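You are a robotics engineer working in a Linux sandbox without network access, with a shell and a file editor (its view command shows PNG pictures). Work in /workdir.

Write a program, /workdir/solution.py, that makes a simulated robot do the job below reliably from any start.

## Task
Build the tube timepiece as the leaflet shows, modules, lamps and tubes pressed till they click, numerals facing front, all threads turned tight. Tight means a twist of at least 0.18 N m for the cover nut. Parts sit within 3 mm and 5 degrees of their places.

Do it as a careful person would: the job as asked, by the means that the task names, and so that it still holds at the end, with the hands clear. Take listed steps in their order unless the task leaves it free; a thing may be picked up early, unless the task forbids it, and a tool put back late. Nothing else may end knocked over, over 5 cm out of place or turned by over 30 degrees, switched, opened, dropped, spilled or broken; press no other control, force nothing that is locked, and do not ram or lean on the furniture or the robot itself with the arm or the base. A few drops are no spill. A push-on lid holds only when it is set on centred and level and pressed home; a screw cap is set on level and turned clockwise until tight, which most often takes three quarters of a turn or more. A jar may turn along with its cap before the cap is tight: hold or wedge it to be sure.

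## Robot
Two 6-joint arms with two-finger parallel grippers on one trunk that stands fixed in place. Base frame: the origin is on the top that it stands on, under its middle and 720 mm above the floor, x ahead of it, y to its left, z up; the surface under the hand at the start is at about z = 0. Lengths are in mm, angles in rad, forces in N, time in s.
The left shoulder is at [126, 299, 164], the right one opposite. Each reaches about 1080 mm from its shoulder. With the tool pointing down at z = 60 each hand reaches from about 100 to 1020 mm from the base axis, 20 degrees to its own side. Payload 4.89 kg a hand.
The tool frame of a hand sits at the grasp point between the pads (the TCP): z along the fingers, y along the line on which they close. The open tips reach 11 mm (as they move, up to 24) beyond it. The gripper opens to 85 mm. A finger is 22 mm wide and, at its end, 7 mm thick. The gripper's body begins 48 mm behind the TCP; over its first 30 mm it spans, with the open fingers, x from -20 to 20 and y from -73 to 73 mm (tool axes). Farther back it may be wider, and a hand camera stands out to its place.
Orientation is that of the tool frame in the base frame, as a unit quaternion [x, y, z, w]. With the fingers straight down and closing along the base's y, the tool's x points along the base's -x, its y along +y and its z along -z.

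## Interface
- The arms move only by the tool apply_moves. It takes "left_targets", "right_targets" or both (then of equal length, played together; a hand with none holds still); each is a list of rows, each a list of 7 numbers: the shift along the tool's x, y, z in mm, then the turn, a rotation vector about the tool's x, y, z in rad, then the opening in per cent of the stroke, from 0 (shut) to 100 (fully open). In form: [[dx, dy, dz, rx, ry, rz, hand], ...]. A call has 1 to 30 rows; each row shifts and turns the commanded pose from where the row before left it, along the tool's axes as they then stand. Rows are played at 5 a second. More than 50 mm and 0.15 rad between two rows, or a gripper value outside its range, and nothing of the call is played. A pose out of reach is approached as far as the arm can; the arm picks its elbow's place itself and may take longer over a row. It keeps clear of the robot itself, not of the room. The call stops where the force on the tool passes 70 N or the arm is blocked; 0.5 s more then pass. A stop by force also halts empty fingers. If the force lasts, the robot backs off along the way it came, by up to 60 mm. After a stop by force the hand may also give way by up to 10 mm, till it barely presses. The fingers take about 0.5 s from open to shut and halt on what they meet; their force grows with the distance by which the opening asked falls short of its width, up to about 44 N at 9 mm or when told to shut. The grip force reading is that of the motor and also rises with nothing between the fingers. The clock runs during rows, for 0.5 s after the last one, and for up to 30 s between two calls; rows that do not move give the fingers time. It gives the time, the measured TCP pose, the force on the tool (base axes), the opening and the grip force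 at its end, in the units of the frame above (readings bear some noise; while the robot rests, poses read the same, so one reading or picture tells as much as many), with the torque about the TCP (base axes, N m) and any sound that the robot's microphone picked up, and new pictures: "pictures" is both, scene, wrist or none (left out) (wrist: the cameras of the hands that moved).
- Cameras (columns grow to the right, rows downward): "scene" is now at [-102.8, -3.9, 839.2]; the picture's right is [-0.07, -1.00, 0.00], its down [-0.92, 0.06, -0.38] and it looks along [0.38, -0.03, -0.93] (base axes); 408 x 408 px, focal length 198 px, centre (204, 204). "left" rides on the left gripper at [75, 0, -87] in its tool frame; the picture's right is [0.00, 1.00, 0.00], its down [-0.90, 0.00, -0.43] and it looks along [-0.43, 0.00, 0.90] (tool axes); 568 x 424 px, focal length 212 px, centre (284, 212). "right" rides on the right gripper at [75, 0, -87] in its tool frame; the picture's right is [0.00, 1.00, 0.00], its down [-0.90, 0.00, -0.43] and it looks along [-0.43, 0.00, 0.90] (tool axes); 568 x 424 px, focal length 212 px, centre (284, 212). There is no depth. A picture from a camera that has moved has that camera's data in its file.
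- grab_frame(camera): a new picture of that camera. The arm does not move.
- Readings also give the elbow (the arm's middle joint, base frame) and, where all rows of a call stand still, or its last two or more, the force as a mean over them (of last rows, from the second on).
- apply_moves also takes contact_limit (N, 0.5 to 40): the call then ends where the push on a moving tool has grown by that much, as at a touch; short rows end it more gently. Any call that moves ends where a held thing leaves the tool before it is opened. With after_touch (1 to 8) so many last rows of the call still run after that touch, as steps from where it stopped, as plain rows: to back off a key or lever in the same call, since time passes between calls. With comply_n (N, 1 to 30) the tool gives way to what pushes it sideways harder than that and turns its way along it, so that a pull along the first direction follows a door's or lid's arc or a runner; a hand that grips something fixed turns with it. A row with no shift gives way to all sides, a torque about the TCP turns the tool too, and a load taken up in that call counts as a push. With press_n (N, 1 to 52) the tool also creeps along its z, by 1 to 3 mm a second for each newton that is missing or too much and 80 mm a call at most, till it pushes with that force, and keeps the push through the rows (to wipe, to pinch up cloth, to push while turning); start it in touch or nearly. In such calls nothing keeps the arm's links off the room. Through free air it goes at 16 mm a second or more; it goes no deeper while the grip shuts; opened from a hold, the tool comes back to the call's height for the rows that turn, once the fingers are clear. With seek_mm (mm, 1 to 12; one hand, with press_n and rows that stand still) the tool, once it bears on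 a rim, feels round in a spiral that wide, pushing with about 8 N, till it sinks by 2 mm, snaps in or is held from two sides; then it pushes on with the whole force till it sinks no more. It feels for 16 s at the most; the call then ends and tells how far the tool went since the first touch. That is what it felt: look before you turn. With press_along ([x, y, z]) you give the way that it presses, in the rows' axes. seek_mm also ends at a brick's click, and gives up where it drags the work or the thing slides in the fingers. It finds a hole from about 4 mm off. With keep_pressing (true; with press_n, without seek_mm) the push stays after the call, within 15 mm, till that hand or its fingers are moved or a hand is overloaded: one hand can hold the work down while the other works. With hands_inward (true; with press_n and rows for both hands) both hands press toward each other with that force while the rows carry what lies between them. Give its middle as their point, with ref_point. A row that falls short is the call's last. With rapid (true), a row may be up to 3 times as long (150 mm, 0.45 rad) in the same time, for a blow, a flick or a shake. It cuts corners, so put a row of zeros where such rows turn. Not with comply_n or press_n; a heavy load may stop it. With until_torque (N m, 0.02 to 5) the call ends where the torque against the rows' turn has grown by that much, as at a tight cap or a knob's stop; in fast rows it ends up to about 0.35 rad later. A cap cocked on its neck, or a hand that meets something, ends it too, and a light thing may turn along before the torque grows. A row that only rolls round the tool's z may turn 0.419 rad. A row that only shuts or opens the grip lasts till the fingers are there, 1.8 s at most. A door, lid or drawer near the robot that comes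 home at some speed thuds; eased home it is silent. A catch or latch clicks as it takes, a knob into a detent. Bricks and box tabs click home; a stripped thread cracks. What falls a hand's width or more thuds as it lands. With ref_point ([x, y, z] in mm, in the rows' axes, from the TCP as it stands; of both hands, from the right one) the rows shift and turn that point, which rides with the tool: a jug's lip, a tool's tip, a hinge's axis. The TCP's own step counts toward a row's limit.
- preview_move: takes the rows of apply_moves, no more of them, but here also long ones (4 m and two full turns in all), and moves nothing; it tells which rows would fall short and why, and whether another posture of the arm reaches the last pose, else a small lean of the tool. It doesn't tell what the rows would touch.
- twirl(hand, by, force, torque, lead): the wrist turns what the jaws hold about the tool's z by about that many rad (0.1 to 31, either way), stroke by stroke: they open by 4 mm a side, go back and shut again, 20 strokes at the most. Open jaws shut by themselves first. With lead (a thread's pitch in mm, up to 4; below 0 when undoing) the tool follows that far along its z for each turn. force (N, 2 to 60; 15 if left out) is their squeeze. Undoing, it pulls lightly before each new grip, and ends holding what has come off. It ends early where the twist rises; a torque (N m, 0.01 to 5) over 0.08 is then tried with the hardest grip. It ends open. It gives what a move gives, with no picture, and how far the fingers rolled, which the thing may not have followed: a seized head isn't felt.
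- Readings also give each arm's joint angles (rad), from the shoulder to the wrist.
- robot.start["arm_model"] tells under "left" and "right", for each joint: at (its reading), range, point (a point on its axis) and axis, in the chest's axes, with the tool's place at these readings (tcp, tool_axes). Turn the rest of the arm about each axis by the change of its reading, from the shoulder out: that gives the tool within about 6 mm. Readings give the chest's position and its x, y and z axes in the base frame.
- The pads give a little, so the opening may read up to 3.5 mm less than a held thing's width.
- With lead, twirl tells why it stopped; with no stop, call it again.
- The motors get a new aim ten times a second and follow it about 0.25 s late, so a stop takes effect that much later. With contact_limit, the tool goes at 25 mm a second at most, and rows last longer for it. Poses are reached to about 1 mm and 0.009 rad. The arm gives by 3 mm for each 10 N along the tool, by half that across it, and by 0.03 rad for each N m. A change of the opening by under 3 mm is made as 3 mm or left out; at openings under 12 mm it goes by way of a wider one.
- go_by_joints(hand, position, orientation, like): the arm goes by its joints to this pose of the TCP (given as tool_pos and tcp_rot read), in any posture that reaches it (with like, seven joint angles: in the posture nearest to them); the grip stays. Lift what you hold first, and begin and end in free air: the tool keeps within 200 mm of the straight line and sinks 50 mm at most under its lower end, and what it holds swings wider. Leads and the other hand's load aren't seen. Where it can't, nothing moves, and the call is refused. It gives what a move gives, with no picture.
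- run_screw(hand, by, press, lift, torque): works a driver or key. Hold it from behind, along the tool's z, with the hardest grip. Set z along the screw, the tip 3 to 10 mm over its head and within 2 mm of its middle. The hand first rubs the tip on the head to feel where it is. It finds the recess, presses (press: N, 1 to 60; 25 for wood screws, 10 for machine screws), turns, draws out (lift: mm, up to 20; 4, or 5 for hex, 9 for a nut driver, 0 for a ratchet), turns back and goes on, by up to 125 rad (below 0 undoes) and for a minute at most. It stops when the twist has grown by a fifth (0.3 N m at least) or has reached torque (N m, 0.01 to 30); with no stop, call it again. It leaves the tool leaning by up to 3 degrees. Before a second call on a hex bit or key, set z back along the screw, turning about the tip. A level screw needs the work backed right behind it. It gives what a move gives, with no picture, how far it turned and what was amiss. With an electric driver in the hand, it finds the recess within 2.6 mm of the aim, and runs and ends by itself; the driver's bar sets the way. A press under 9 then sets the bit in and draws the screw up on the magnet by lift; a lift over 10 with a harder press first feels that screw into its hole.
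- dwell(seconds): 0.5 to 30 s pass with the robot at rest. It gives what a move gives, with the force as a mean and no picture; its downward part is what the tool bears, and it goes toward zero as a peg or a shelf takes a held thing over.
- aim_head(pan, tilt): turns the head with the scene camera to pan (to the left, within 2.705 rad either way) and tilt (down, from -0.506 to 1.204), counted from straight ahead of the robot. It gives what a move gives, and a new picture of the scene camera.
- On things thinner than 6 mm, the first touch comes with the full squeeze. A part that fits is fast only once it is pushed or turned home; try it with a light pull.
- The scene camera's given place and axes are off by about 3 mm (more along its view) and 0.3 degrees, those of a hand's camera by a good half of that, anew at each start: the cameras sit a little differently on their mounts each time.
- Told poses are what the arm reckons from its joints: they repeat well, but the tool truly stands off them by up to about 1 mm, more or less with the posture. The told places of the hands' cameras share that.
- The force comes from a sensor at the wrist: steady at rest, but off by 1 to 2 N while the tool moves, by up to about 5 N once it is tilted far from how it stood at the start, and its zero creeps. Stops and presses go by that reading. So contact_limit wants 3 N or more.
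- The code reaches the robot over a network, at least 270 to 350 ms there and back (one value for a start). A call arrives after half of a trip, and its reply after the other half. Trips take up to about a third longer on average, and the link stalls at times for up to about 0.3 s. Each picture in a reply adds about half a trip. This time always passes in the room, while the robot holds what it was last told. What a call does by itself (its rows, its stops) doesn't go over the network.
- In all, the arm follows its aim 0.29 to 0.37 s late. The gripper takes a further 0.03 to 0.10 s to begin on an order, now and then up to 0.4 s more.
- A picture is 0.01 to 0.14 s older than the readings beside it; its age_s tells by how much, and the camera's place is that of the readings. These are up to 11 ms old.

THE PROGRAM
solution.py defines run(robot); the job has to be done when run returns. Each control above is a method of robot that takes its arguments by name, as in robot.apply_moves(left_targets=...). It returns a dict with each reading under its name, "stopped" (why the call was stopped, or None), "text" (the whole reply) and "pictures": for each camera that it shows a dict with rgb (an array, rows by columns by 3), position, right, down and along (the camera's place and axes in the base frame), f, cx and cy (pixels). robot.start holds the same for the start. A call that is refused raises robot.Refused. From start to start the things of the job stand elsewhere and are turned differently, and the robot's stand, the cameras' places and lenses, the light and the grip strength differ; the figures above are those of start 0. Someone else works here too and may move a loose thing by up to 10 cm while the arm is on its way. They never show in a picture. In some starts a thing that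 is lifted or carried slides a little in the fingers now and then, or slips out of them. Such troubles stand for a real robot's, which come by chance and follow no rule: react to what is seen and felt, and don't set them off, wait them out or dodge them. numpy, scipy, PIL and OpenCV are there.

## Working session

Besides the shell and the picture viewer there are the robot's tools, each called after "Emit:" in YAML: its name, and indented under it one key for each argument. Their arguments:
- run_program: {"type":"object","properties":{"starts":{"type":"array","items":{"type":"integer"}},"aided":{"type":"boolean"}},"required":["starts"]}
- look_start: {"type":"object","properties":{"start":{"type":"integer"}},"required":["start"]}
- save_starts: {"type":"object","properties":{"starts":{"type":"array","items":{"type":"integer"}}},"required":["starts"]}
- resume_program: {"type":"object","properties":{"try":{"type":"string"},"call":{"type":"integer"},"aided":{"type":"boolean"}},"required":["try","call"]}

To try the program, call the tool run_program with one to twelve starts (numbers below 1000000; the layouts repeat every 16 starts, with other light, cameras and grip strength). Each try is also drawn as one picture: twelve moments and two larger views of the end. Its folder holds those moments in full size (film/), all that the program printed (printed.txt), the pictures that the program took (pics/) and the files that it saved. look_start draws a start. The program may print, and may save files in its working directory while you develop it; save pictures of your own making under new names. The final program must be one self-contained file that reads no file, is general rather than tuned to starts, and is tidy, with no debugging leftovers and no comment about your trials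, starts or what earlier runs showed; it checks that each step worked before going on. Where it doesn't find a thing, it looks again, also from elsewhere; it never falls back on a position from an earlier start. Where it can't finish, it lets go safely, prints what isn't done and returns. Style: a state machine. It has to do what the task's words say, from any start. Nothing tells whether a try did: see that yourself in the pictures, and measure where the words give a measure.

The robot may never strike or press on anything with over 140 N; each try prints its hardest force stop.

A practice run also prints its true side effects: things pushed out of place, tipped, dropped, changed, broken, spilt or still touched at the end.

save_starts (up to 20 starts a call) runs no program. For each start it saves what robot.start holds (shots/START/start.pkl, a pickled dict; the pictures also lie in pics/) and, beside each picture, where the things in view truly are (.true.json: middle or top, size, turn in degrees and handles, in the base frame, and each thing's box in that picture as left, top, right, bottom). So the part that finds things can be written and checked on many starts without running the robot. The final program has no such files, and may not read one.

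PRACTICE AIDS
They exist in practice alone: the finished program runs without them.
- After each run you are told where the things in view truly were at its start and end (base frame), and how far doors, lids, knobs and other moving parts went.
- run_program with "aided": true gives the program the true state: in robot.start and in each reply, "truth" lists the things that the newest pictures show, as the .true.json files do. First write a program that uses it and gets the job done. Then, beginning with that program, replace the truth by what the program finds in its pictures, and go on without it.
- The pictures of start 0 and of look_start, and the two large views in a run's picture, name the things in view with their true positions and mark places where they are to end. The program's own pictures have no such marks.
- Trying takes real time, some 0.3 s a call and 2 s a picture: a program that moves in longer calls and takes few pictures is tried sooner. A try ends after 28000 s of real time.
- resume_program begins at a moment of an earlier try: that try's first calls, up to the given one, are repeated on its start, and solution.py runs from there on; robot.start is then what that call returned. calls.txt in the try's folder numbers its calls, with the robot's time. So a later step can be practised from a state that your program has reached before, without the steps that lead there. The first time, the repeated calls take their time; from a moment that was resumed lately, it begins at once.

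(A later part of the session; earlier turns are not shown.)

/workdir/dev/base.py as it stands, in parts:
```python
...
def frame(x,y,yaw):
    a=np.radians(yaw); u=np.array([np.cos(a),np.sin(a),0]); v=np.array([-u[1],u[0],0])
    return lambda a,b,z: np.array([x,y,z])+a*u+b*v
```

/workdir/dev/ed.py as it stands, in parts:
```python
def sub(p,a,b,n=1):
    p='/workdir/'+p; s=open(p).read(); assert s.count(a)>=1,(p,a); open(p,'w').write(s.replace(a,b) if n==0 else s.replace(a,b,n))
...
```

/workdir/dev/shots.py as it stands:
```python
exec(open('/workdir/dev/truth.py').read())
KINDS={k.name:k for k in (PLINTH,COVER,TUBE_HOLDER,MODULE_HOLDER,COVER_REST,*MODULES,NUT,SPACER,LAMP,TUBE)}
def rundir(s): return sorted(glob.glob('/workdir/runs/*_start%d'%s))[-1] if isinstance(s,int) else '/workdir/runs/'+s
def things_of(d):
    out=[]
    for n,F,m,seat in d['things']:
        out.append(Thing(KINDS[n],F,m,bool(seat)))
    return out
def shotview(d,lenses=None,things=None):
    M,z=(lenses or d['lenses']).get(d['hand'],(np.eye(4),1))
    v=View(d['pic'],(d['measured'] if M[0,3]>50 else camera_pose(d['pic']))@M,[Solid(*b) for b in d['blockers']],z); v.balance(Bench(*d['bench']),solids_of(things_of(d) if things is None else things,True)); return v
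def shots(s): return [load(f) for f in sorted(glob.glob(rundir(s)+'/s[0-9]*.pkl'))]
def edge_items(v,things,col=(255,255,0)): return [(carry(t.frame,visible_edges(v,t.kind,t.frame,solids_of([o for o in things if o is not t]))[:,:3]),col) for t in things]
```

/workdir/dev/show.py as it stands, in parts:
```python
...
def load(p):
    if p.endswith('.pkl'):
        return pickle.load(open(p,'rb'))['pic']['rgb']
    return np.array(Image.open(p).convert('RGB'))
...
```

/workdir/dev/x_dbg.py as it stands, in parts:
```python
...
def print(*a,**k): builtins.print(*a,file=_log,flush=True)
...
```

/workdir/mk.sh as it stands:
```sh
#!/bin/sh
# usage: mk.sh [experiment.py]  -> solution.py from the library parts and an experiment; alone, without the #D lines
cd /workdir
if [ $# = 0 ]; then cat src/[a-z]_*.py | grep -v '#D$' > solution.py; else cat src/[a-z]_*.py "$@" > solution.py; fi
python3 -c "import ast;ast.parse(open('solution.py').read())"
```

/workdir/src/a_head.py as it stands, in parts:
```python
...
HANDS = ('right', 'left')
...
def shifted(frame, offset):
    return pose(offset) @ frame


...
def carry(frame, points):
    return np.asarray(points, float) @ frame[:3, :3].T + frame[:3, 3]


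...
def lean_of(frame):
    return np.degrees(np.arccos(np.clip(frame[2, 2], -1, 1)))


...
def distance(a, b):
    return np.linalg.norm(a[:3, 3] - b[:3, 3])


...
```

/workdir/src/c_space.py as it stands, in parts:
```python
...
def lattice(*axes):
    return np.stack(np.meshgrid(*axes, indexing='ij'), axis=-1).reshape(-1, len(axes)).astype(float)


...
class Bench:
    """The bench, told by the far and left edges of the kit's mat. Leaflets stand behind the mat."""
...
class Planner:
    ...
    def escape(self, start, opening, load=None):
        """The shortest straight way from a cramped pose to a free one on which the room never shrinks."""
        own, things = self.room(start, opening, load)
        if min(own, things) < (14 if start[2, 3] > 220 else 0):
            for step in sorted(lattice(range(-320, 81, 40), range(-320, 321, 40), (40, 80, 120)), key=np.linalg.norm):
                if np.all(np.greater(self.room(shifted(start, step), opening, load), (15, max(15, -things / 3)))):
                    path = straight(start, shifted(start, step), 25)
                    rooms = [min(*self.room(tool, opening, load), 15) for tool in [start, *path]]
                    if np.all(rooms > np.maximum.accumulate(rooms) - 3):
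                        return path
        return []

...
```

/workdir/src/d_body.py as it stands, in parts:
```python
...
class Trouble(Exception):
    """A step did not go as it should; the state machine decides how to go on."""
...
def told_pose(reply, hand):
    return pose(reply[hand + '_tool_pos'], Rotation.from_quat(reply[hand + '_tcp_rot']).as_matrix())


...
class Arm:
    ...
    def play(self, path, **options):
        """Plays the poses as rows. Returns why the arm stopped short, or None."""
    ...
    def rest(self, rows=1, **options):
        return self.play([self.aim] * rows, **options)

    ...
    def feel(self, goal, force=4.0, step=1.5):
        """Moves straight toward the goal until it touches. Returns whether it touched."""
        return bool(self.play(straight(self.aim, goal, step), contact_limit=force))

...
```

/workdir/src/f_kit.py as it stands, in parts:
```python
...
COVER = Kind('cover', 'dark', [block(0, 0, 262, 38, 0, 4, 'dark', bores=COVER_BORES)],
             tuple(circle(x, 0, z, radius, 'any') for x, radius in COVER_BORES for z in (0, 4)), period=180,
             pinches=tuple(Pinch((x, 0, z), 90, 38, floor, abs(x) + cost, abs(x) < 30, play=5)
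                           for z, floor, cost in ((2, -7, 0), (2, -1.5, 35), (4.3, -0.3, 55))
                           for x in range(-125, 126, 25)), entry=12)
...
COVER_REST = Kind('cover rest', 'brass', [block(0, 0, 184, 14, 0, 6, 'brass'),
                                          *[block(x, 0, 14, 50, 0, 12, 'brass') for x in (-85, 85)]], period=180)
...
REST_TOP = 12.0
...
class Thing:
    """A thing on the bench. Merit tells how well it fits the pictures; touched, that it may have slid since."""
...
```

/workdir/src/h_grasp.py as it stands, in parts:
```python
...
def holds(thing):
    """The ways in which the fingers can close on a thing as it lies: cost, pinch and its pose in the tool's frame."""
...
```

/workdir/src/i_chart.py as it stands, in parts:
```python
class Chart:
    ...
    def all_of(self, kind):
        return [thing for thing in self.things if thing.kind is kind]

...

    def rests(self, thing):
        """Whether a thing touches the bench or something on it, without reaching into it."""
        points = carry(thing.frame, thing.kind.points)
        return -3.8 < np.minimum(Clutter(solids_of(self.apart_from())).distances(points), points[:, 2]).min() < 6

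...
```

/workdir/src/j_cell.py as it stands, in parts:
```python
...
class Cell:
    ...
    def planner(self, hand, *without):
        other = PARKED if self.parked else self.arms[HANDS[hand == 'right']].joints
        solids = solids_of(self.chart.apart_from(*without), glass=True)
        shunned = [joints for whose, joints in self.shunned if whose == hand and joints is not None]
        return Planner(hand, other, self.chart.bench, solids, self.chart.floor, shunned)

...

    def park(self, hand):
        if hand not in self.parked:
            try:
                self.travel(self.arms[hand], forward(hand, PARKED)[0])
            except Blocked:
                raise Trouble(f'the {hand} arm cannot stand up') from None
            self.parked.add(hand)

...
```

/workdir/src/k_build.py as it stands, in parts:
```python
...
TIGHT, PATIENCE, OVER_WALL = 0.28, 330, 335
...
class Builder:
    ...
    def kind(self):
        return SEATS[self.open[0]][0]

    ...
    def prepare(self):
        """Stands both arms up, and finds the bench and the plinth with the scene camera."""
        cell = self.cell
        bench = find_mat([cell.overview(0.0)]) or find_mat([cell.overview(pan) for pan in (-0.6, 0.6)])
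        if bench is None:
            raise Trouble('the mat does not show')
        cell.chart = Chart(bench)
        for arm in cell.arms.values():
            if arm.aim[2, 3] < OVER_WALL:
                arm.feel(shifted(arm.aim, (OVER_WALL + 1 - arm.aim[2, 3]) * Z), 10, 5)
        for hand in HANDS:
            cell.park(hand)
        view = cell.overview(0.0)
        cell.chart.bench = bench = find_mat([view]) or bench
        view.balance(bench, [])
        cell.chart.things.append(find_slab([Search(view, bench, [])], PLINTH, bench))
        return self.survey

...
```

View /workdir/view/l1.png

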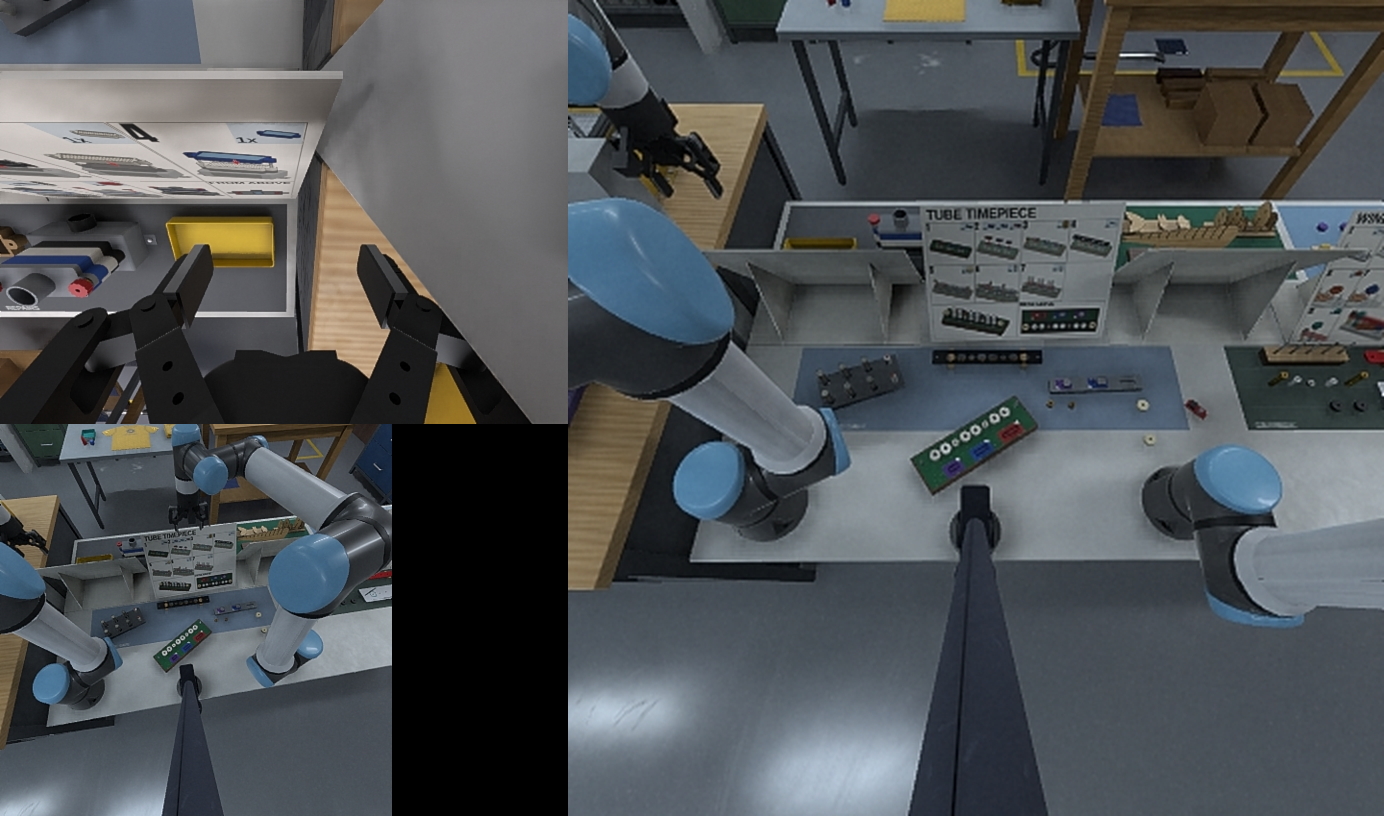

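```bash
cd /workdir && cat dev/t15.py; cat dev/c3.py | head -40; cat dev/x_dbg.py | head -120
```

```text
exec(open('/workdir/dev/c3.py').read())
def behind(B,points):
    x,y,z=points.T; lean=5+0.5*np.maximum(z,0); bl=np.abs(y-B.left+520)>170
    return np.maximum(B.far+np.where(bl,np.minimum(lean,40),lean)-x,z-275).min()
rows=[]
for s in sorted(map(int,os.listdir('/workdir/shots'))):
    S=load('/workdir/shots/%d/start.pkl'%s); B=Bench(*BENCH[s%16]); T={h:told_pose(S,h) for h in HANDS}
    for h in HANDS:
        o=PARKED if h!=HANDS[0] else joints_for(HANDS[1],T[HANDS[1]])
        T[h]=shifted(T[h],max(336-T[h][2,3],0)*Z); P=Planner(h,o,B,[],75); e=P.escape(T[h],85)
        if e:
            b=[behind(B,carry(t,finger_points(85))) for t in [T[h],*e]]
            rows.append((s%16,s,h[0],(T[h][:3,3]-(B.far,B.left,0)).round().astype(int).tolist(),'room %.0f'%P.room(T[h],85)[1],(e[-1]-T[h])[:3,3].astype(int).tolist(),'behind %.0f min %.0f'%(b[0],min(b))))
for r in sorted(rows): print(*r)
exec(open('/workdir/dev/lib.py').read()); exec(open('/workdir/dev/shots.py').read())
def why(hand,tool):
    q=joints_for(hand,tool); S=forward(hand,q)[1]; O=forward(HANDS[hand=='right'],PARKED)[1]; N=list(LINKS)
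    g=np.where(MAY_MEET,gaps(S,S)-RADII[:,None]-RADII,999); i,j=np.unravel_index(g.argmin(),g.shape)
    h=gaps(S,O)-RADII[:,None]-RADII; k,l=np.unravel_index(h.argmin(),h.shape)
    m=gaps(S,MAST[:,:3])-RADII[:,None]-MAST[:,3]; a,b=np.unravel_index(m.argmin(),m.shape)
    return 'q %s self %.0f %s-%s other %.0f %s-%s mast %.0f %s-%d'%(q,g.min(),N[LINK_OF[i]],N[LINK_OF[j]],h.min(),N[LINK_OF[k]],N[LINK_OF[l]],m.min(),N[LINK_OF[a]],b)
import re
def shot_after(run,line,state='[locate]',nth=1):
    L=open('/workdir/runs/%s/log.txt'%run).read().split('\n'); n=None
    for l in L[line:]:
        if l.startswith('   shot'): n=int(l.split()[1])
        if l.startswith(state):
            nth-=1
            if not nth: return n,l
def pic_of(run,n,kind=None,w=90,k=3,at=None):
    d=load('/workdir/runs/%s/s%03d.pkl'%(run,n)); v=shotview(d); T=things_of(d)
    return draw(v,edge_items(v,[t for t in T if t.kind is kind]),k,around(v,at,w))


import pickle, time, traceback
np.set_printoptions(precision=2, suppress=True, linewidth=200)
import builtins
_log=open('log.txt','w')
def print(*a,**k): builtins.print(*a,file=_log,flush=True)
def pack(solids): return [(s.frame,s.half,s.radius) for s in solids]
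_shoot=Cell.shoot; _count=[0]; _last=[None]
def shoot(self):
    shot=_shoot(self); a=self.arm; c=self.chart
    pickle.dump(dict(hand=shot.hand,pic=shot.picture,blockers=pack(shot.blockers),aim=a.aim,measured=a.measured,truth=_truth[0],gap=a.gap,lenses=self.lenses,taken=_builder[0].taken,pinch=_builder[0].grasp and _builder[0].grasp.pinch.point,bench=(c.bench.far,c.bench.left),things=[(t.kind.name,t.frame,t.merit,t.seated) for t in c.things],load=c.load and c.things.index(c.load),held=c.held,t=a.reply['time_s']),open('s%03d.pkl'%_count[0],'wb'))
    print('   shot',_count[0],shot.hand,'t',a.reply['time_s'],a.aim[:3,3],'yaw %.0f lean %.0f'%(yaw_of(a.aim@DOWN),lean_of(a.aim@DOWN)),flush=True); _count[0]+=1
    if _truth[0] and c.load:
        F=a.measured@_builder[0].taken; mid=carry(F,c.load.kind.middle); name=_names[c.load.kind]
        T=sorted([t for t in _truth[0] if t['name']==name],key=lambda t:np.linalg.norm(t['centre']-mid))
        if T: t=T[0]; print('      TRUE',name,'off(tool)',((t['centre']-mid)@a.measured[:3,:3]).round(1),'dyaw %.0f'%wrap(t['yaw']-yaw_of(F)),'tilt %s/%.0f'%(t['tilt'],lean_of(F)))
        else: print('      TRUE none')
    return shot
Cell.shoot=shoot
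_states=open('states.pkl','wb'); _raw=open('raw.pkl','wb')
_KINDS={k.name:k for k in list(globals().values()) if isinstance(k,Kind)}
def _plain(o,memo):
    if isinstance(o,Kind): return ('#kind',o.name)
    if isinstance(o,Spy): return ('#robot',)
    if type(o).__name__ in ('Builder','Cell','Arm','Chart','Bench','Thing','Grasp','Pinch'):
        if id(o) in memo: return ('#ref',id(o))
        memo[id(o)]=1
        return ('#obj',id(o),type(o).__name__,{k:_plain(v,memo) for k,v in vars(o).items()})
    if isinstance(o,dict): return {k:_plain(v,memo) for k,v in o.items() if k not in('pictures','truth','text','arm_model')}
    if isinstance(o,(list,tuple)): return type(o)(_plain(v,memo) for v in o)
    return o
def _revive(o,memo,robot):
    if isinstance(o,tuple) and o and isinstance(o[0],str) and o[0][0]=='#':
        if o[0]=='#kind': return _KINDS[o[1]]
        if o[0]=='#robot': return robot
        if o[0]=='#ref': return memo[o[1]]
        r=memo[o[1]]=object.__new__(globals()[o[2]]); r.__dict__.update({k:_revive(v,memo,robot) for k,v in o[3].items()}); return r
    if isinstance(o,dict): return {k:_revive(v,memo,robot) for k,v in o.items()}
    if isinstance(o,(list,tuple)): return type(o)(_revive(v,memo,robot) for v in o)
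    return o
def _trace(name):
    f=getattr(Builder,name)
    def g(self):
        t0=time.process_time()
        pickle.dump((_calls[0],name,_plain(self,{})),_states); _states.flush()
        if 'STOP' in globals() and STOP(self,name): print('STOP'); self.open=[]; return None
        try: return f(self)
        finally:
            th=self.thing; x=''
            if name in('survey',): x='; '.join('%s %s y%.0f t%.0f m%.2f'%(t.kind.name[:8],t.frame[:3,3].round(),yaw_of(t.frame),lean_of(t.frame),t.merit) for t in self.chart.things)
            if name in('locate','read_tube'): x='%s %s y%.0f t%.0f m%.2f'%(th.kind.name,th.frame[:3,3],yaw_of(th.frame),lean_of(th.frame),th.merit)
            if name[:4]=='plan' and self.grasp and self.open: G=self.grasp; x='%s seat %s cost %.0f lean %.0f/%.0f open %.0f'%(G.hand,self.seat,G.cost,lean_of(th.frame@inverse(G.held)@DOWN),lean_of(self.place@inverse(G.held)@DOWN),G.opening)
            if name not in('choose','bring','align','set_in','release','press_home','fetch','face_front'): print('['+name+']','t',self.arm.reply['time_s'],'call',_calls[0],'cpu %.1f'%(time.process_time()-t0),x)
    g.__name__=name; setattr(Builder,name,g)
for _n in 'prepare survey choose search locate read_tube plan plan_detour plan_turn plan_rough plan_anew fetch slide take back_out bring align press_board set_down set_in press_home face_front screw release check recover review lay_aside stand_up'.split(): _trace(_n)
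_calls=[0]; _truth=[None]; _builder=[None]
_names={SUPPLY:'supply module',CONTROLLER:'controller module',TIMEKEEPER:'timekeeper module',SPACER:'cover spacer',COVER:'clock cover',NUT:'cover nut',LAMP:'dot lamp',TUBE:'digit tube'}
class Spy:
    def __init__(s,r): s.r=r; s.start=r.start; s.Refused=r.Refused
    def __getattr__(s,n):
        def f(**k):
            _calls[0]+=1
            try: rep=getattr(s.r,n)(**k); t=rep['text']
            except s.Refused as e:
                pickle.dump((_calls[0],n,k,{'text':'REFUSED %s'%e}),_raw); print('      ! REFUSED',n,_calls[0],e); raise
            pickle.dump((_calls[0],n,k,{a:b for a,b in rep.items() if a not in('pictures','truth')}),_raw); _raw.flush()
            if n!='preview_move' and (rep.get('stopped') and 'force on the tool changed' not in rep['stopped'] or 'heard' in t): print('      !',n,_calls[0],rep.get('stopped'),re.findall(r'heard: (.*)',t))
            if k.get('pictures') and rep.get('truth'): _truth[0]=rep['truth']['things'] if isinstance(rep['truth'],dict) and 'things' in rep['truth'] else rep['truth']
            return rep
        return f
def run(robot):
    if 'SNAP' not in globals(): _builder[0]=Builder(Spy(robot))
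    try:
        if 'SNAP' in globals():
            call,name,plain=pickle.loads(__import__('base64').b64decode(SNAP)); b=_builder[0]=_revive(plain,{},Spy(robot)); _calls[0]=call
            if 'patch' in globals(): name=patch(b) or name
            b.prepare,first=(lambda: (b.__dict__.pop('prepare'),getattr(b,name))[1]),None
        _builder[0].run()
    except Exception: print(traceback.format_exc()[-2500:]); builtins.print(traceback.format_exc()[-200:])
```

```bash
cd /workdir && cat > dev/t23.py <<'E'
exec(open('/workdir/dev/c3.py').read())
rows=[]
for s in sorted(map(int,os.listdir('/workdir/shots'))):
    S=load('/workdir/shots/%d/start.pkl'%s); B=Bench(*BENCH[s%16]); T={h:told_pose(S,h) for h in HANDS}
    rows.append((s%16,s,(T['left'][:3,3]-(B.far,B.left,0)).round().astype(int).tolist(),(T['right'][:3,3]-(B.far,B.left,0)).round().astype(int).tolist()))
for l in range(16):
    print(l,np.round(BENCH[l]),' '.join('%d:%s'%(r[1],r[2]) for r in rows if r[0]==l)[:170])
E
python3 dev/t23.py; python3 dev/t15.py | head -40
```

```text
0 [440 470] 0:[0, 5, 335] 96:[-83, 37, 254] 112:[22, 31, 255] 208:[-11, 36, 270] 224:[-108, -18, 328]
1 [438 424] 1:[137, 111, 264] 209:[77, 61, 352] 225:[32, -119, 333]
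2 [438 676] 2:[-234, 112, 354] 210:[-233, 108, 329] 226:[-234, 120, 329]
3 [440 520] 3:[-277, 157, 252] 211:[-87, -34, 305] 227:[-72, -10, 315]
4 [438 470] 4:[-66, -51, 270] 212:[102, 20, 260] 228:[161, 51, 312]
5 [438 470] 5:[197, -153, 274] 213:[59, -210, 323] 229:[137, -175, 353]
6 [390 474] 6:[-82, 310, 362] 214:[-83, 313, 384] 230:[17, -19, 265]
7 [438 472] 7:[-56, -61, 263] 215:[-27, -90, 256] 231:[-21, 18, 314]
8 [385 424] 8:[82, 68, 295] 200:[106, 8, 286] 216:[46, 58, 279] 232:[-6, -10, 268]
9 [440 472] 9:[94, -114, 264] 201:[142, -36, 251] 217:[106, -88, 302] 233:[99, -121, 285]
10 [390 922] 10:[-40, -30, 285] 202:[-40, -33, 343] 218:[-42, -14, 249] 234:[-39, -34, 265]
11 [438 470] 11:[-30, 65, 307] 203:[-121, -7, 249] 219:[-80, -39, 292] 235:[-7, 76, 316]
12 [440 472] 12:[-105, -21, 280] 204:[4, -15, 344] 220:[-2, 81, 324] 236:[26, 64, 259]
13 [440 472] 13:[-15, 62, 352] 205:[-30, 29, 338] 221:[-84, -38, 296] 237:[-22, 22, 313]
14 [440 472] 14:[-12, 81, 256] 206:[52, 40, 290] 222:[27, -14, 327] 238:[-32, 11, 354]
15 [390 422] 15:[164, 29, 299] 207:[86, 17, 257] 223:[50, -23, 288] 239:[179, -7, 286]
1 1 l [137, 111, 336] room -78 [-120, -120, 40] behind 50 min 50
1 209 l [77, 61, 352] room -21 [-40, -40, 40] behind 66 min 66
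3 3 l [-277, 157, 336] room -0 [0, -40, 40] behind 298 min 298
4 212 l [102, 20, 336] room -18 [-40, -40, 40] behind 50 min 50
4 228 l [161, 51, 336] room -48 [-80, -80, 40] behind 50 min 50
6 6 l [-82, 310, 362] room -154 [-80, -240, 40] behind 111 min 111
6 214 l [-83, 313, 384] room -157 [-80, -240, 40] behind 111 min 111
8 8 l [82, 68, 336] room -21 [-40, -40, 40] behind 50 min 50
8 200 l [106, 8, 336] room -18 [-80, 0, 40] behind 50 min 50
8 216 l [46, 58, 336] room 3 [-40, -40, 40] behind 50 min 50
11 11 l [-30, 65, 336] room -3 [0, -40, 40] behind 59 min 59
11 235 l [-7, 76, 336] room -15 [0, -40, 40] behind 50 min 50
12 220 l [-2, 81, 336] room -20 [0, -40, 40] behind 50 min 50
12 236 l [26, 64, 336] room -2 [0, -40, 40] behind 50 min 50
13 13 l [-15, 62, 352] room -0 [0, -40, 40] behind 66 min 66
14 14 l [-12, 81, 336] room -19 [0, -40, 40] behind 50 min 50
14 206 l [52, 40, 336] room 10 [-40, 0, 40] behind 50 min 50
15 15 l [164, 29, 336] room -39 [0, -80, 40] behind 50 min 50
15 207 l [86, 17, 336] room -22 [-80, 0, 40] behind 50 min 50
15 223 l [50, -23, 336] room 8 [-40, 0, 40] behind 50 min 50
15 239 l [179, -7, 336] room -15 [-40, -40, 40] behind 50 min 50
```

```bash
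cd /workdir && cat src/h_grasp.py; cat dev/t16.py
```

```text
# ---------------------------------------------------------------- choosing how to take a part

LEANS = (0, 6, -6, 12, -12, 20, -20, 28, -28, 36, -36, 42, -42, 48, -48, 55, -55, 62, -62)
BITES = lattice(np.arange(2, 12.1, 0.5), np.arange(-8, 8.1))
HOVER, SWEEP, STROKE = 55.0, 24, 15


@dataclass
class Grasp:
    """A way to take a part and to set it down: held is the part's pose in the tool's frame.

    The hand comes from above or, if slanted, along its fingers.
    """
    hand: str
    pinch: Pinch
    opening: float
    slanted: bool
    held: np.ndarray
    seat: np.ndarray
    cost: float


def spun(frame, degrees):
    """A pose turned about the upright through its origin."""
    return pose(frame[:3, 3], (turn(Z, degrees) @ frame)[:3, :3])


def backed(tool, length, slanted=False):
    """The hand's pose when its open fingers have slid off a part: as near to upward as may be, or straight back."""
    way = -tool[:3, 2] if slanted else Z - tool[2, 1] * tool[:3, 1]
    return shifted(tool, length * way / np.linalg.norm(way))


def holds(thing):
    """The ways in which the fingers can close on a thing as it lies: cost, pinch and its pose in the tool's frame."""
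    ground = thing.bottom if lean_of(thing.frame) > 5 and thing.bottom < 8 else 0
    lowest, (depth, side) = ground + (-0.2 if thing.kind is COVER else 1.3), BITES.T
    for pinch, flip, lean in itertools.product(thing.kind.pinches, (90, 270), LEANS):
        square = pose(pinch.point) @ turn(Z, pinch.azimuth) @ turn(Y, -pinch.elevation) @ turn(Z, flip) @ DOWN
        x, slope, z = (thing.frame @ square)[2, :3]
        if abs(slope) > (0.1 if thing.kind.period == 0 else 0.5):
            continue
        tilt = wrap(lean + np.degrees(np.arctan2(-x, -z)))
        local = square @ turn(Y, tilt)
        quality = np.minimum(depth, 11 - np.abs(side)) + 0.05 * (depth - np.abs(side))
        if thing.kind in MODULES and pinch.firm:
            quality -= 0.3 * np.maximum(np.abs(side) - 2, 0)
        for frame, floor in ((local, pinch.floor), (thing.frame @ local, lowest)):
            dip = 11 * abs(frame[2, 0]) + (pinch.width / 2 + 12) * abs(frame[2, 1])
            quality[frame[2, 3] + depth * frame[2, 2] + side * frame[2, 0] - dip < floor - 0.11] = 0
        best = np.argmax(quality)
        if quality[best] >= 2:
            local = local @ pose((side[best], 0, depth[best] - tip_reach(pinch.width)))
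            cost = pinch.cost + abs(lean) + abs(tilt) + 60 * abs(slope) + 10 * max(3.5 - quality[best], 0)
            yield cost, pinch, inverse(local)


def rough_holds(thing):
    """More ways to close on a thing, that go only by its outline as the fingers come down on it."""
    points, found = carry(thing.frame, thing.kind.points), []
    for yaw, lean, aside in itertools.product(range(0, 360, 15), (0, 15, -15, 32, -32), (0, 4, -4, 8, -8)):
        tool = pose(thing.middle) @ turn(Z, yaw) @ DOWN @ turn(Y, lean) @ pose(aside * X)
        between = carry(inverse(tool), points)
        between = between[np.abs(between[:, 0]) < 9]
        if len(between) > 3 and np.ptp(between[:, 1]) < 58:
            (_, left, top), (_, width, height) = between.min(0), np.ptp(between, axis=0)
            for share in (0.9, 0.7, 0.5, 0.25):
                origin = (0, left + width / 2, top + min(share * height, 20) - tip_reach(width))
                found.append((abs(lean) / 2 + abs(aside) + width + 60 * (1 - share),
                              Pinch(thing.kind.middle, 0, width, 0, firm=False, rough=True),
                              inverse(tool @ pose(origin)) @ thing.frame))
    return found


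def touches(thing):
    """Ways to put the shut fingers on top of the cover, so as to slide it along."""
    points = carry(thing.frame, COVER.points)
    for x, yaw, lean in itertools.product((0, 37, -37, 108, -108), range(0, 360, 45), (0, 15, -15, 30, -30)):
        spot = carry(thing.frame, (x, 0, 2))
        spot[2] = points[np.linalg.norm(points - spot, axis=1) < 24, 2].max() + 1 + 11 * np.sin(np.radians(abs(lean)))
        tool = pose(spot) @ turn(Z, yaw_of(thing.frame) + yaw) @ DOWN @ turn(Y, lean) @ pose(-tip_reach(0) * Z)
        yield abs(x) + abs(lean), Pinch((x, 0, 4), 0, 0, 0, firm=False, rough=True, play=0), inverse(tool) @ thing.frame


def shortage(planner, tools, opening, wanted):
    """The cost of lacking room at these poses; infinite where one of them is not free."""
    cost = 0
    for tool, least in zip(tools, wanted):
        own, things = planner.room(tool, opening)
        if own < -14 or things < least:
            return np.inf
        cost = max(cost, 1.5 * max(14 - own, 0) + 3 * max(-own, 0) + 5 * max(least + 3 - things, 0) * (least > 1))
    return cost


def picking_cost(planner, thing, tool, pinch):
    """The cost of coming down on a part, the opening to do it with, and whether to come slanted.

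    On the way to a module's components the fingers have to stay on their side of its board.
    """
    best, spares = (np.inf, 0, False), ((26, 0), (13, 12), (8, 20)) if pinch.rough else ((13, 0), (8, 8))
    spares = spares if pinch.width else ((0, 0),)
    for slanted, (spare, cost) in itertools.product((False, True), spares):
        ways = np.array([backed(tool, 1, slanted)[:3, 3] - tool[:3, 3], -tool[:3, 2]])
        if thing.kind in MODULES and pinch.firm and (ways @ thing.frame[:3, 2]).min() < 0.1:
            continue
        cost += 4 * slanted
        if cost < best[0] and (not slanted or thing.bottom < 2 and lean_of(tool @ DOWN) > 15):
            tools = [backed(tool, length, slanted) for length in (0, 5, 14, 30, HOVER)]
            cost += shortage(planner, tools, pinch.width + spare, (0.6, 2, 2.5, 3, 5))
            best = min(best, (cost, pinch.width + spare, slanted))
    return best


def stroke(planner, tool, opening, limit=300):
    """How far the tool can turn clockwise from here."""
    return next((angle - STROKE for angle in range(STROKE, limit + 1, STROKE)
                 if min(planner.room(spun(tool, -angle), opening)) < 1.5), limit)


def working_turns(planner, kind, tool, opening):
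    """The turns by which the hand works a part into its seat."""
    if kind is NUT:
        return -np.arange(stroke(planner, tool, opening), 0, -2 * STROKE)[::-1]
    return SWEEP * np.array([0.5, 1, -0.5, -1] if kind is TUBE else [])


def setting_cost(planner, kind, tool, pinch, plinth):
    """The cost of setting a part down with the tool at this pose: on the plinth if one is given."""
    opening, lean = pinch.release, lean_of(tool @ DOWN)
    tools = [shifted(tool, height * Z) for height in (0, 10, 30, HOVER)]
    if plinth is None:
        return shortage(planner, tools, opening, (0.5, 3, 5, 5)) if lean < 70 and abs(tool[2, 1]) < 0.3 else np.inf
    cost = shortage(planner, tools, opening, (0.5, 1.5, 3, 5)) if lean < (1 if kind is NUT else 50) else np.inf
    turns = working_turns(planner, kind, tool, opening) if cost < np.inf else []
    if kind is NUT:
        cost += -6000 / turns[-1] if len(turns) > 2 else np.inf
    if kind is TUBE:
        cost = max(cost, shortage(planner, [spun(tool, angle) for angle in turns], opening, (0, 0, 0, 0)))
    return cost + np.linalg.norm((carry(tool, CAMERA) - plinth[:3, 3])[:2]) / 20


def best_seat(planner, kind, pinch, held, seats, plinth, limit=np.inf, known=None):
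    """The cheapest of the seats, each a cost and a pose, for a part that is held so. None if all exceed the limit."""
    best, known, grip = None, {} if known is None else known, inverse(held)
    for cost, seat in seats:
        if cost < limit:
            key = (planner.hand, pinch.width, *(np.round((seat @ grip)[:3].ravel(), 2) + 0))
            if key not in known:
                known[key] = setting_cost(planner, kind, seat @ grip, pinch, plinth)
            if cost + known[key] < limit:
                limit, best = cost + known[key], seat
    return limit, best


def best_grasp(planners, thing, seats, plinth, active, failed=(), ways=holds):
    """The cheapest way to bring a thing to one of the seats, or None. Poses like those that failed cost more."""
    best, known = None, {}
    for cost, pinch, held in sorted(ways(thing), key=lambda hold: hold[0]):
        for hand, planner in planners.items():
            limit, tool = best.cost if best else np.inf, thing.frame @ inverse(held)
            if cost + 12 * (plinth is not None) < limit and (pinch.firm or plinth is None):
                pick_cost, *approach = picking_cost(planner, thing, tool, pinch)
                spent = cost + pick_cost + 6 * (hand != active) + sum(20 * (angle_between(tool, other) < 20)
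                                                                      for other in failed)
                if spent < limit:
                    set_cost, seat = best_seat(planner, thing.kind, pinch, held, seats, plinth, limit - spent, known)
                    best = best if seat is None else Grasp(hand, pinch, *approach, held, seat, spent + set_cost)
    return best


def leading_on(planners, kind, places, seats, plinth):
    """Those of the places from which one hold brings a part to a seat, with a share of its cost added to theirs."""
    known, firm = {}, [hold for hold in holds(Thing(kind, places[0][1])) if hold[1].firm]
    ways = sorted(((cost + best_seat(planner, kind, pinch, held, seats, plinth, known=known)[0], planner, pinch, held)
                   for cost, pinch, held in firm for planner in planners.values()), key=lambda way: way[0])
    for cost, place in places:
        onward = (spent + picking_cost(planner, Thing(kind, place), place @ inverse(held), pinch)[0]
                  for spent, planner, pinch, held in ways if spent < np.inf)
        onward = next((spent for spent in onward if spent < np.inf), None) if lean_of(place) < 5 else None
        if onward is not None:
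            yield cost + onward / 2, place


def turned(seat, step):
    """A seat at each of the turns at which a part may sit in it."""
    return [spun(seat, angle) for angle in range(0, 360, step)]
exec(open('/workdir/dev/c7.py').read())
from multiprocessing import Pool
import builtins
def cases(prefix):
    out=[]
    for run in sorted(glob.glob('/workdir/runs/%s_*'%prefix)):
        L=open(run+'/log.txt').read().split('\n'); shots=[]; n=0; dropped=False
        for l in L:
            if l.startswith('   shot'): shots.append(int(l.split()[1]))
            if 'DROP cover' in l: n=0; dropped=True
            if l.startswith('[locate]') and ' cover ' in l and dropped and n<4: out.append((run,tuple(shots[-2:]))); n+=1
            if l.startswith('[search]') and dropped and n<3: out.append((run,tuple(shots[-1:]))); n+=1
    return out
def one(a):
    run,ns=a; ds=[load(run+'/s%03d.pkl'%n) for n in ns]
    T=[t for t in ds[-1]['truth'] or [] if t['name']=='clock cover']
    if not T: return None
    T=T[0]; c=Chart(Bench(*ds[0]['bench'])); c.floor=0; c.things=[t for t in things_of(ds[0]) if t.kind is not COVER]; t0=time.time()
    r=c.find_cover([shotview(d) for d in ds]); dt=time.time()-t0
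    if not r: return (run[14:],ns,'NONE',T['centre'],T['tilt'],round(dt)),99
    r=r[0]; e=r.middle-T['centre']; err=max(np.abs(e[:2]).max(),abs(e[2])/1.5,abs(lean_of(r.frame)-T['tilt'])/1.5)
    return (run[14:],ns,'m%.2f'%r.merit,e.round(1),'t%.0f/%s'%(lean_of(r.frame),T['tilt']),'z',T['centre'][2],round(dt)),err
if __name__=='__main__':
    print=builtins.print
    A=[a for p in sys.argv[1:] for a in cases(p)]
    with Pool(2) as p: R=[r for r in p.map(one,A,2) if r]
    for r,e in R:
        if e>2.2: print('>>',*r)
    print('>>',len(R),'bad',sum(e>2.2 for r,e in R),'pairs bad',sum(e>2.2 and len(r[1])>1 for r,e in R),'flat z off',sum(r[2]!='NONE' and r[6]==2 and abs(r[3][2])>0.3 for r,e in R))
```

```bash
cd /workdir && cp -r src bak/c15 && python3 - <<'E'
exec(open('/workdir/dev/ed.py').read())
sub('src/h_grasp.py',"known, firm = {}, [hold for hold in holds(Thing(kind, places[0][1])) if hold[1].firm]","known, firm = {}, [hold for _, place in places[:1] for hold in holds(Thing(kind, place)) if hold[1].firm]")
sub('src/i_chart.py','''    def rests(self, thing):
        """Whether a thing touches the bench or something on it, without reaching into it."""
        points = carry(thing.frame, thing.kind.points)
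''','''    def rests(self, cover):
        """Whether the cover is on its rest, or touches the bench or something on it without reaching into it."""
        if lean_of(cover.frame) < 1.3 and abs(cover.frame[2, 3] - REST_TOP) < 3:
            if all(distance(rest.frame, cover.frame) < 60 for rest in self.all_of(COVER_REST)):
                return True
        points = carry(cover.frame, COVER.points)
''')
sub('src/c_space.py','''        """The shortest straight way from a cramped pose to a free one on which the room never shrinks."""
''','''        """A short straight way from a cramped pose to a free one on which the room never shrinks.

        It keeps from going along the bench's end, where the neighbour's things stand.
        """
''')
sub('src/c_space.py','''            for step in sorted(lattice(range(-320, 81, 40), range(-320, 321, 40), (40, 80, 120)), key=np.linalg.norm):
''','''            steps = lattice(range(-320, 81, 40), range(-320, 321, 40), (40, 80, 120))
            for step in steps[np.argsort(np.linalg.norm(steps * (4, 1, 1), axis=1))]:
''')
sub('src/j_cell.py','''    def park(self, hand):
''','''    def withdraw(self, hand, height):
        """Feels its way up and in from where a hand may hang: behind the back wall or over the neighbour's bench."""
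        arm = self.arms[hand]
        if arm.aim[2, 3] < height:
            arm.feel(shifted(arm.aim, (height + 1 - arm.aim[2, 3]) * Z), 10, 5)
        if arm.play(self.planner(hand).escape(arm.aim, arm.opening), contact_limit=10):
            raise Trouble(f'the {hand} hand met something')

    def park(self, hand):
''')
sub('src/k_build.py','''        for arm in cell.arms.values():
            if arm.aim[2, 3] < OVER_WALL:
                arm.feel(shifted(arm.aim, (OVER_WALL + 1 - arm.aim[2, 3]) * Z), 10, 5)
        for hand in HANDS:
            cell.park(hand)
''','''        for hand in HANDS:
            cell.withdraw(hand, OVER_WALL + 80 * min(self.setbacks, 3))
            cell.park(hand)
''')
E
cat dev/lib.py | head -20; python3 dev/t15.py | head -40; cat dev/t5.py | head -30
```

```text
import glob,pickle,sys,json,os
for f in sorted(glob.glob('/workdir/src/*.py')): exec(compile(open(f).read(),f,'exec'))
np.set_printoptions(precision=2,suppress=True,linewidth=200)
def save(name,im): cv2.imwrite('/workdir/view/'+name+'.png',np.ascontiguousarray(np.clip(im,0,255).astype(np.uint8)[...,::-1]))
MOUNT0=pose((75,0,-87),np.array([[0,-np.cos(.4443),-np.sin(.4443)],[1,0,0],[0,-np.sin(.4443),np.cos(.4443)]]))
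def load(p): return pickle.load(open(p,'rb'))
def draw(view,items,k=3,crop=None,g=0.7,rot=True):
    im=(255*(np.clip(view.image,0,255)/255)**g).astype(np.uint8); im=cv2.resize(im,None,fx=k,fy=k,interpolation=cv2.INTER_CUBIC)
    for P,col in items:
        for x,y in ((view.project(P)+.5)*k-.5):
            if 0<=x<im.shape[1]-1 and 0<=y<im.shape[0]-1: im[int(y+.5),int(x+.5)]=col
    if crop is not None:
        x0,y0,x1,y1=[int(c*k) for c in crop]; P=400*k; im=np.pad(im,((P,P),(P,P),(0,0)))[max(y0+P,0):y1+P,max(x0+P,0):x1+P]
    return im[::-1,::-1] if rot else im
def tile(ims,c):
    H=max(i.shape[0] for i in ims); W=max(i.shape[1] for i in ims)
    ims=[np.pad(i,((0,H-i.shape[0]),(0,W-i.shape[1]),(0,0))) for i in ims]
    while len(ims)%c: ims.append(np.zeros_like(ims[0]))
    return np.vstack([np.hstack(ims[i:i+c]) for i in range(0,len(ims),c)])
def around(view,p,w,h=None):
1 1 l [137, 111, 336] room -78 [0, -200, 40] behind 50 min 50
1 209 l [77, 61, 352] room -21 [0, -120, 40] behind 66 min 66
3 3 l [-277, 157, 336] room -0 [0, -40, 40] behind 298 min 298
4 212 l [102, 20, 336] room -18 [0, -80, 40] behind 50 min 50
4 228 l [161, 51, 336] room -48 [0, -120, 40] behind 50 min 50
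6 6 l [-82, 310, 362] room -154 [0, -320, 40] behind 111 min 111
6 214 l [-83, 313, 384] room -157 [0, -320, 40] behind 111 min 111
8 8 l [82, 68, 336] room -21 [0, -120, 40] behind 50 min 50
8 200 l [106, 8, 336] room -18 [0, -80, 40] behind 50 min 50
8 216 l [46, 58, 336] room 3 [-40, -40, 40] behind 50 min 50
11 11 l [-30, 65, 336] room -3 [0, -40, 40] behind 59 min 59
11 235 l [-7, 76, 336] room -15 [0, -40, 40] behind 50 min 50
12 220 l [-2, 81, 336] room -20 [0, -40, 40] behind 50 min 50
12 236 l [26, 64, 336] room -2 [0, -40, 40] behind 50 min 50
13 13 l [-15, 62, 352] room -0 [0, -40, 40] behind 66 min 66
14 14 l [-12, 81, 336] room -19 [0, -40, 40] behind 50 min 50
14 206 l [52, 40, 336] room 10 [0, -80, 40] behind 50 min 50
15 15 l [164, 29, 336] room -39 [0, -80, 40] behind 50 min 50
15 207 l [86, 17, 336] room -22 [0, -80, 40] behind 50 min 50
15 223 l [50, -23, 336] room 8 [0, -40, 40] behind 50 min 50
15 239 l [179, -7, 336] room -15 [0, -80, 40] behind 50 min 50
exec(open('/workdir/dev/c3.py').read())
import time
from multiprocessing import Pool
def one(a):
    s,k=a; rng=np.random.default_rng(s*100+k); S=load('/workdir/shots/%d/start.pkl'%s); out=[]
    T={h:pose((*np.add(S[h+'_tool_pos'][:2],rng.normal(size=2)*15*(k>0)),rng.choice([336,336,rng.uniform(336,390)])),told_pose(S,h)[:3,:3]) for h in HANDS}
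    B=Bench(*np.add(BENCH[s%16],rng.uniform(-5,5,2)))
    for h in HANDS:
        o=PARKED if h!=HANDS[0] else joints_for(HANDS[1],T[HANDS[1]])
        if o is None: continue
        P=Planner(h,o,B,[],75); t0=time.time(); e=P.escape(T[h],85); r=P.route([T[h],*e][-1],forward(h,PARKED)[0],85)
        if r is None or time.time()-t0>3: out.append((s,k,h,T[h][:3,3].round(),np.round(P.room(T[h],85)),len(e),r is not None,round(time.time()-t0,1)))
    return out
if __name__=='__main__':
    A=[(s,k) for s in (6,214,230,13,112,2,15,1,209,228,8,207,3,201) for k in range(12)]
    with Pool(2) as p:
        for o in p.map(one,A,5):
            for x in o: print(*x)
    print(len(A))
```

```bash
cd /workdir && (timeout 500 python3 dev/t5.py 2>&1 | tail -8); cat dev/x_cdrop.py; cat dev/x_sets.py; cat dev/dsum.py
```

```text
214 2 left [288. 777. 336.] [  54. -143.] 9 True 3.3
168

_drops={}; _rng=[None]
_travel=Cell.travel
def travel(self,arm,*stops):
    b=_builder[0]; c=self.chart; key=len(b.open)
    if not(c and c.load and len(stops)>1 and b.seat is not None and _drops.get(key,0)<DROPS.get(c.load.kind,0)): return _travel(self,arm,*stops)
    path=self.way(arm,stops,c.load_points)
    path=[tool for start, goal in zip([arm.aim, *path], path) for tool in straight(start, goal, 23.5, 8.1)]
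    if len(path)<4: return arm.follow(path)
    _drops[key]=_drops.get(key,0)+1; k=int(_rng[0].integers(int(LATE*len(path)),len(path)))
    path=path+[path[-1]]*3
    if k>24: arm.play(path[:k-20]); path=path[k-20:]; k=20
    rows=arm.rows(path[:k+3])
    for r in rows[arm.hand+'_targets'][k:]: r[6]=min((b.grasp.pinch.width+14)/0.85,100)
    arm.reply=arm.robot.apply_moves(**rows); arm.aim=path[k+2]; arm.grip(0); b.patience=PATIENCE; b.failed=[]
    raise Trouble('DROP %s at %s'%(c.load.kind.name,path[k+1][:3,3].round()))
Cell.travel=travel
_attempt=Builder.attempt
def attempt(self,state,otherwise=None):
    if _rng[0] is None:
        _rng[0]=np.random.default_rng(int(self.cell.robot.start['pictures']['scene']['rgb'].sum()))
        self.open=SETS[int(_rng[0].integers(len(SETS)))][:]; print('OPEN',self.open)
    r=_attempt(self,state,otherwise)
    if otherwise and self.patience<60 and self.open:
        print('GIVEUP',self.kind.name)
        for s in (self.carry_away,self.put_down): _attempt(self,s)
        self.open.pop(0); self.patience=PATIENCE; self.failed=[]; self.thing=self.thing if self.thing in self.chart.things else self.chart.plinth
        return self.choose
    return r
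Builder.attempt=attempt
_shoot2=Cell.shoot; _seen=[None]
def shoot2(self):
    s=_shoot2(self); b=_builder[0]
    if _truth[0] and b.open and not self.chart.load and not self.chart.floor:
        T=[(t['centre'],t['yaw'],t['tilt']) for t in _truth[0] if t['name']==_names[b.kind] and all(np.linalg.norm(t['centre']-u.middle)>6 for u in self.chart.all_of(b.kind))]
        if T and T!=_seen[0]: print('      UNCHARTED',b.kind.name,T); _seen[0]=T
    return s
Cell.shoot=shoot2
SETS=[[0,1,2,3,4,5]]; DROPS={COVER:3}; LATE=0.35
import sys,re,glob
for f in sorted(glob.glob('/workdir/runs/%s_*/log.txt'%sys.argv[1]),key=lambda f:int(re.search(r'start(\d+)',f)[1])):
    if len(sys.argv)>2 and re.search(r'start(\d+)',f)[1] not in sys.argv[2:]: continue
    out=[]; cur=None
    for i,l in enumerate(open(f)):
        l=l.rstrip()
        if 'DROP' in l or 'left the tool' in l and not l.startswith(' '): cur=['L%d %s:'%(i+1,l.split()[2] if 'DROP' in l else 'REAL')]; out.append(cur); first=True; continue
        if cur is None: continue
        def add(x):
            if len(cur)>1 and cur[-1].split('*')[0]==x: cur[-1]=x+'*%d'%(int((cur[-1].split('*')+['1'])[1])+1)
            else: cur.append(x)
        if 'UNCHARTED' in l and first: add(re.sub(r'[^-\d,]','',l.split('[',1)[1].replace('.0',''))); first=False
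        elif l.startswith('[locate]'): add('loc(%s)'%re.search(r't\d+ m[\d.]+',l)[0].replace(' m0',''))
        elif l.startswith('[search]'): add('S')
        elif l.startswith('[plan_rough]'): add('R')
        elif l.startswith('[set_down]'): add('down')
        elif l.startswith('[take]'): add('take')
        elif l.startswith('[check]'): add('CHECK'); 
        elif l.startswith('GIVEUP'): add('GIVEUP'); cur=None
        elif re.match(r'\w+: ',l): add('!'+l.split(': ')[1].replace('the ','').replace(' ','_')[:22])
    print('==',f.split('/')[3])
    for c in out:
        s=' '.join(c); print('  ',s if len(s)<260 else s[:230]+' ... '+s[-20:])
```

```bash
cd /workdir && echo 'SETS=[[0,1,2,3,4,5]]; DROPS={COVER:2}; LATE=0.35' > dev/x_sets.py && ./mk.sh dev/x_dbg.py dev/x_cdrop.py dev/x_sets.py
```

```text
(no output)
```

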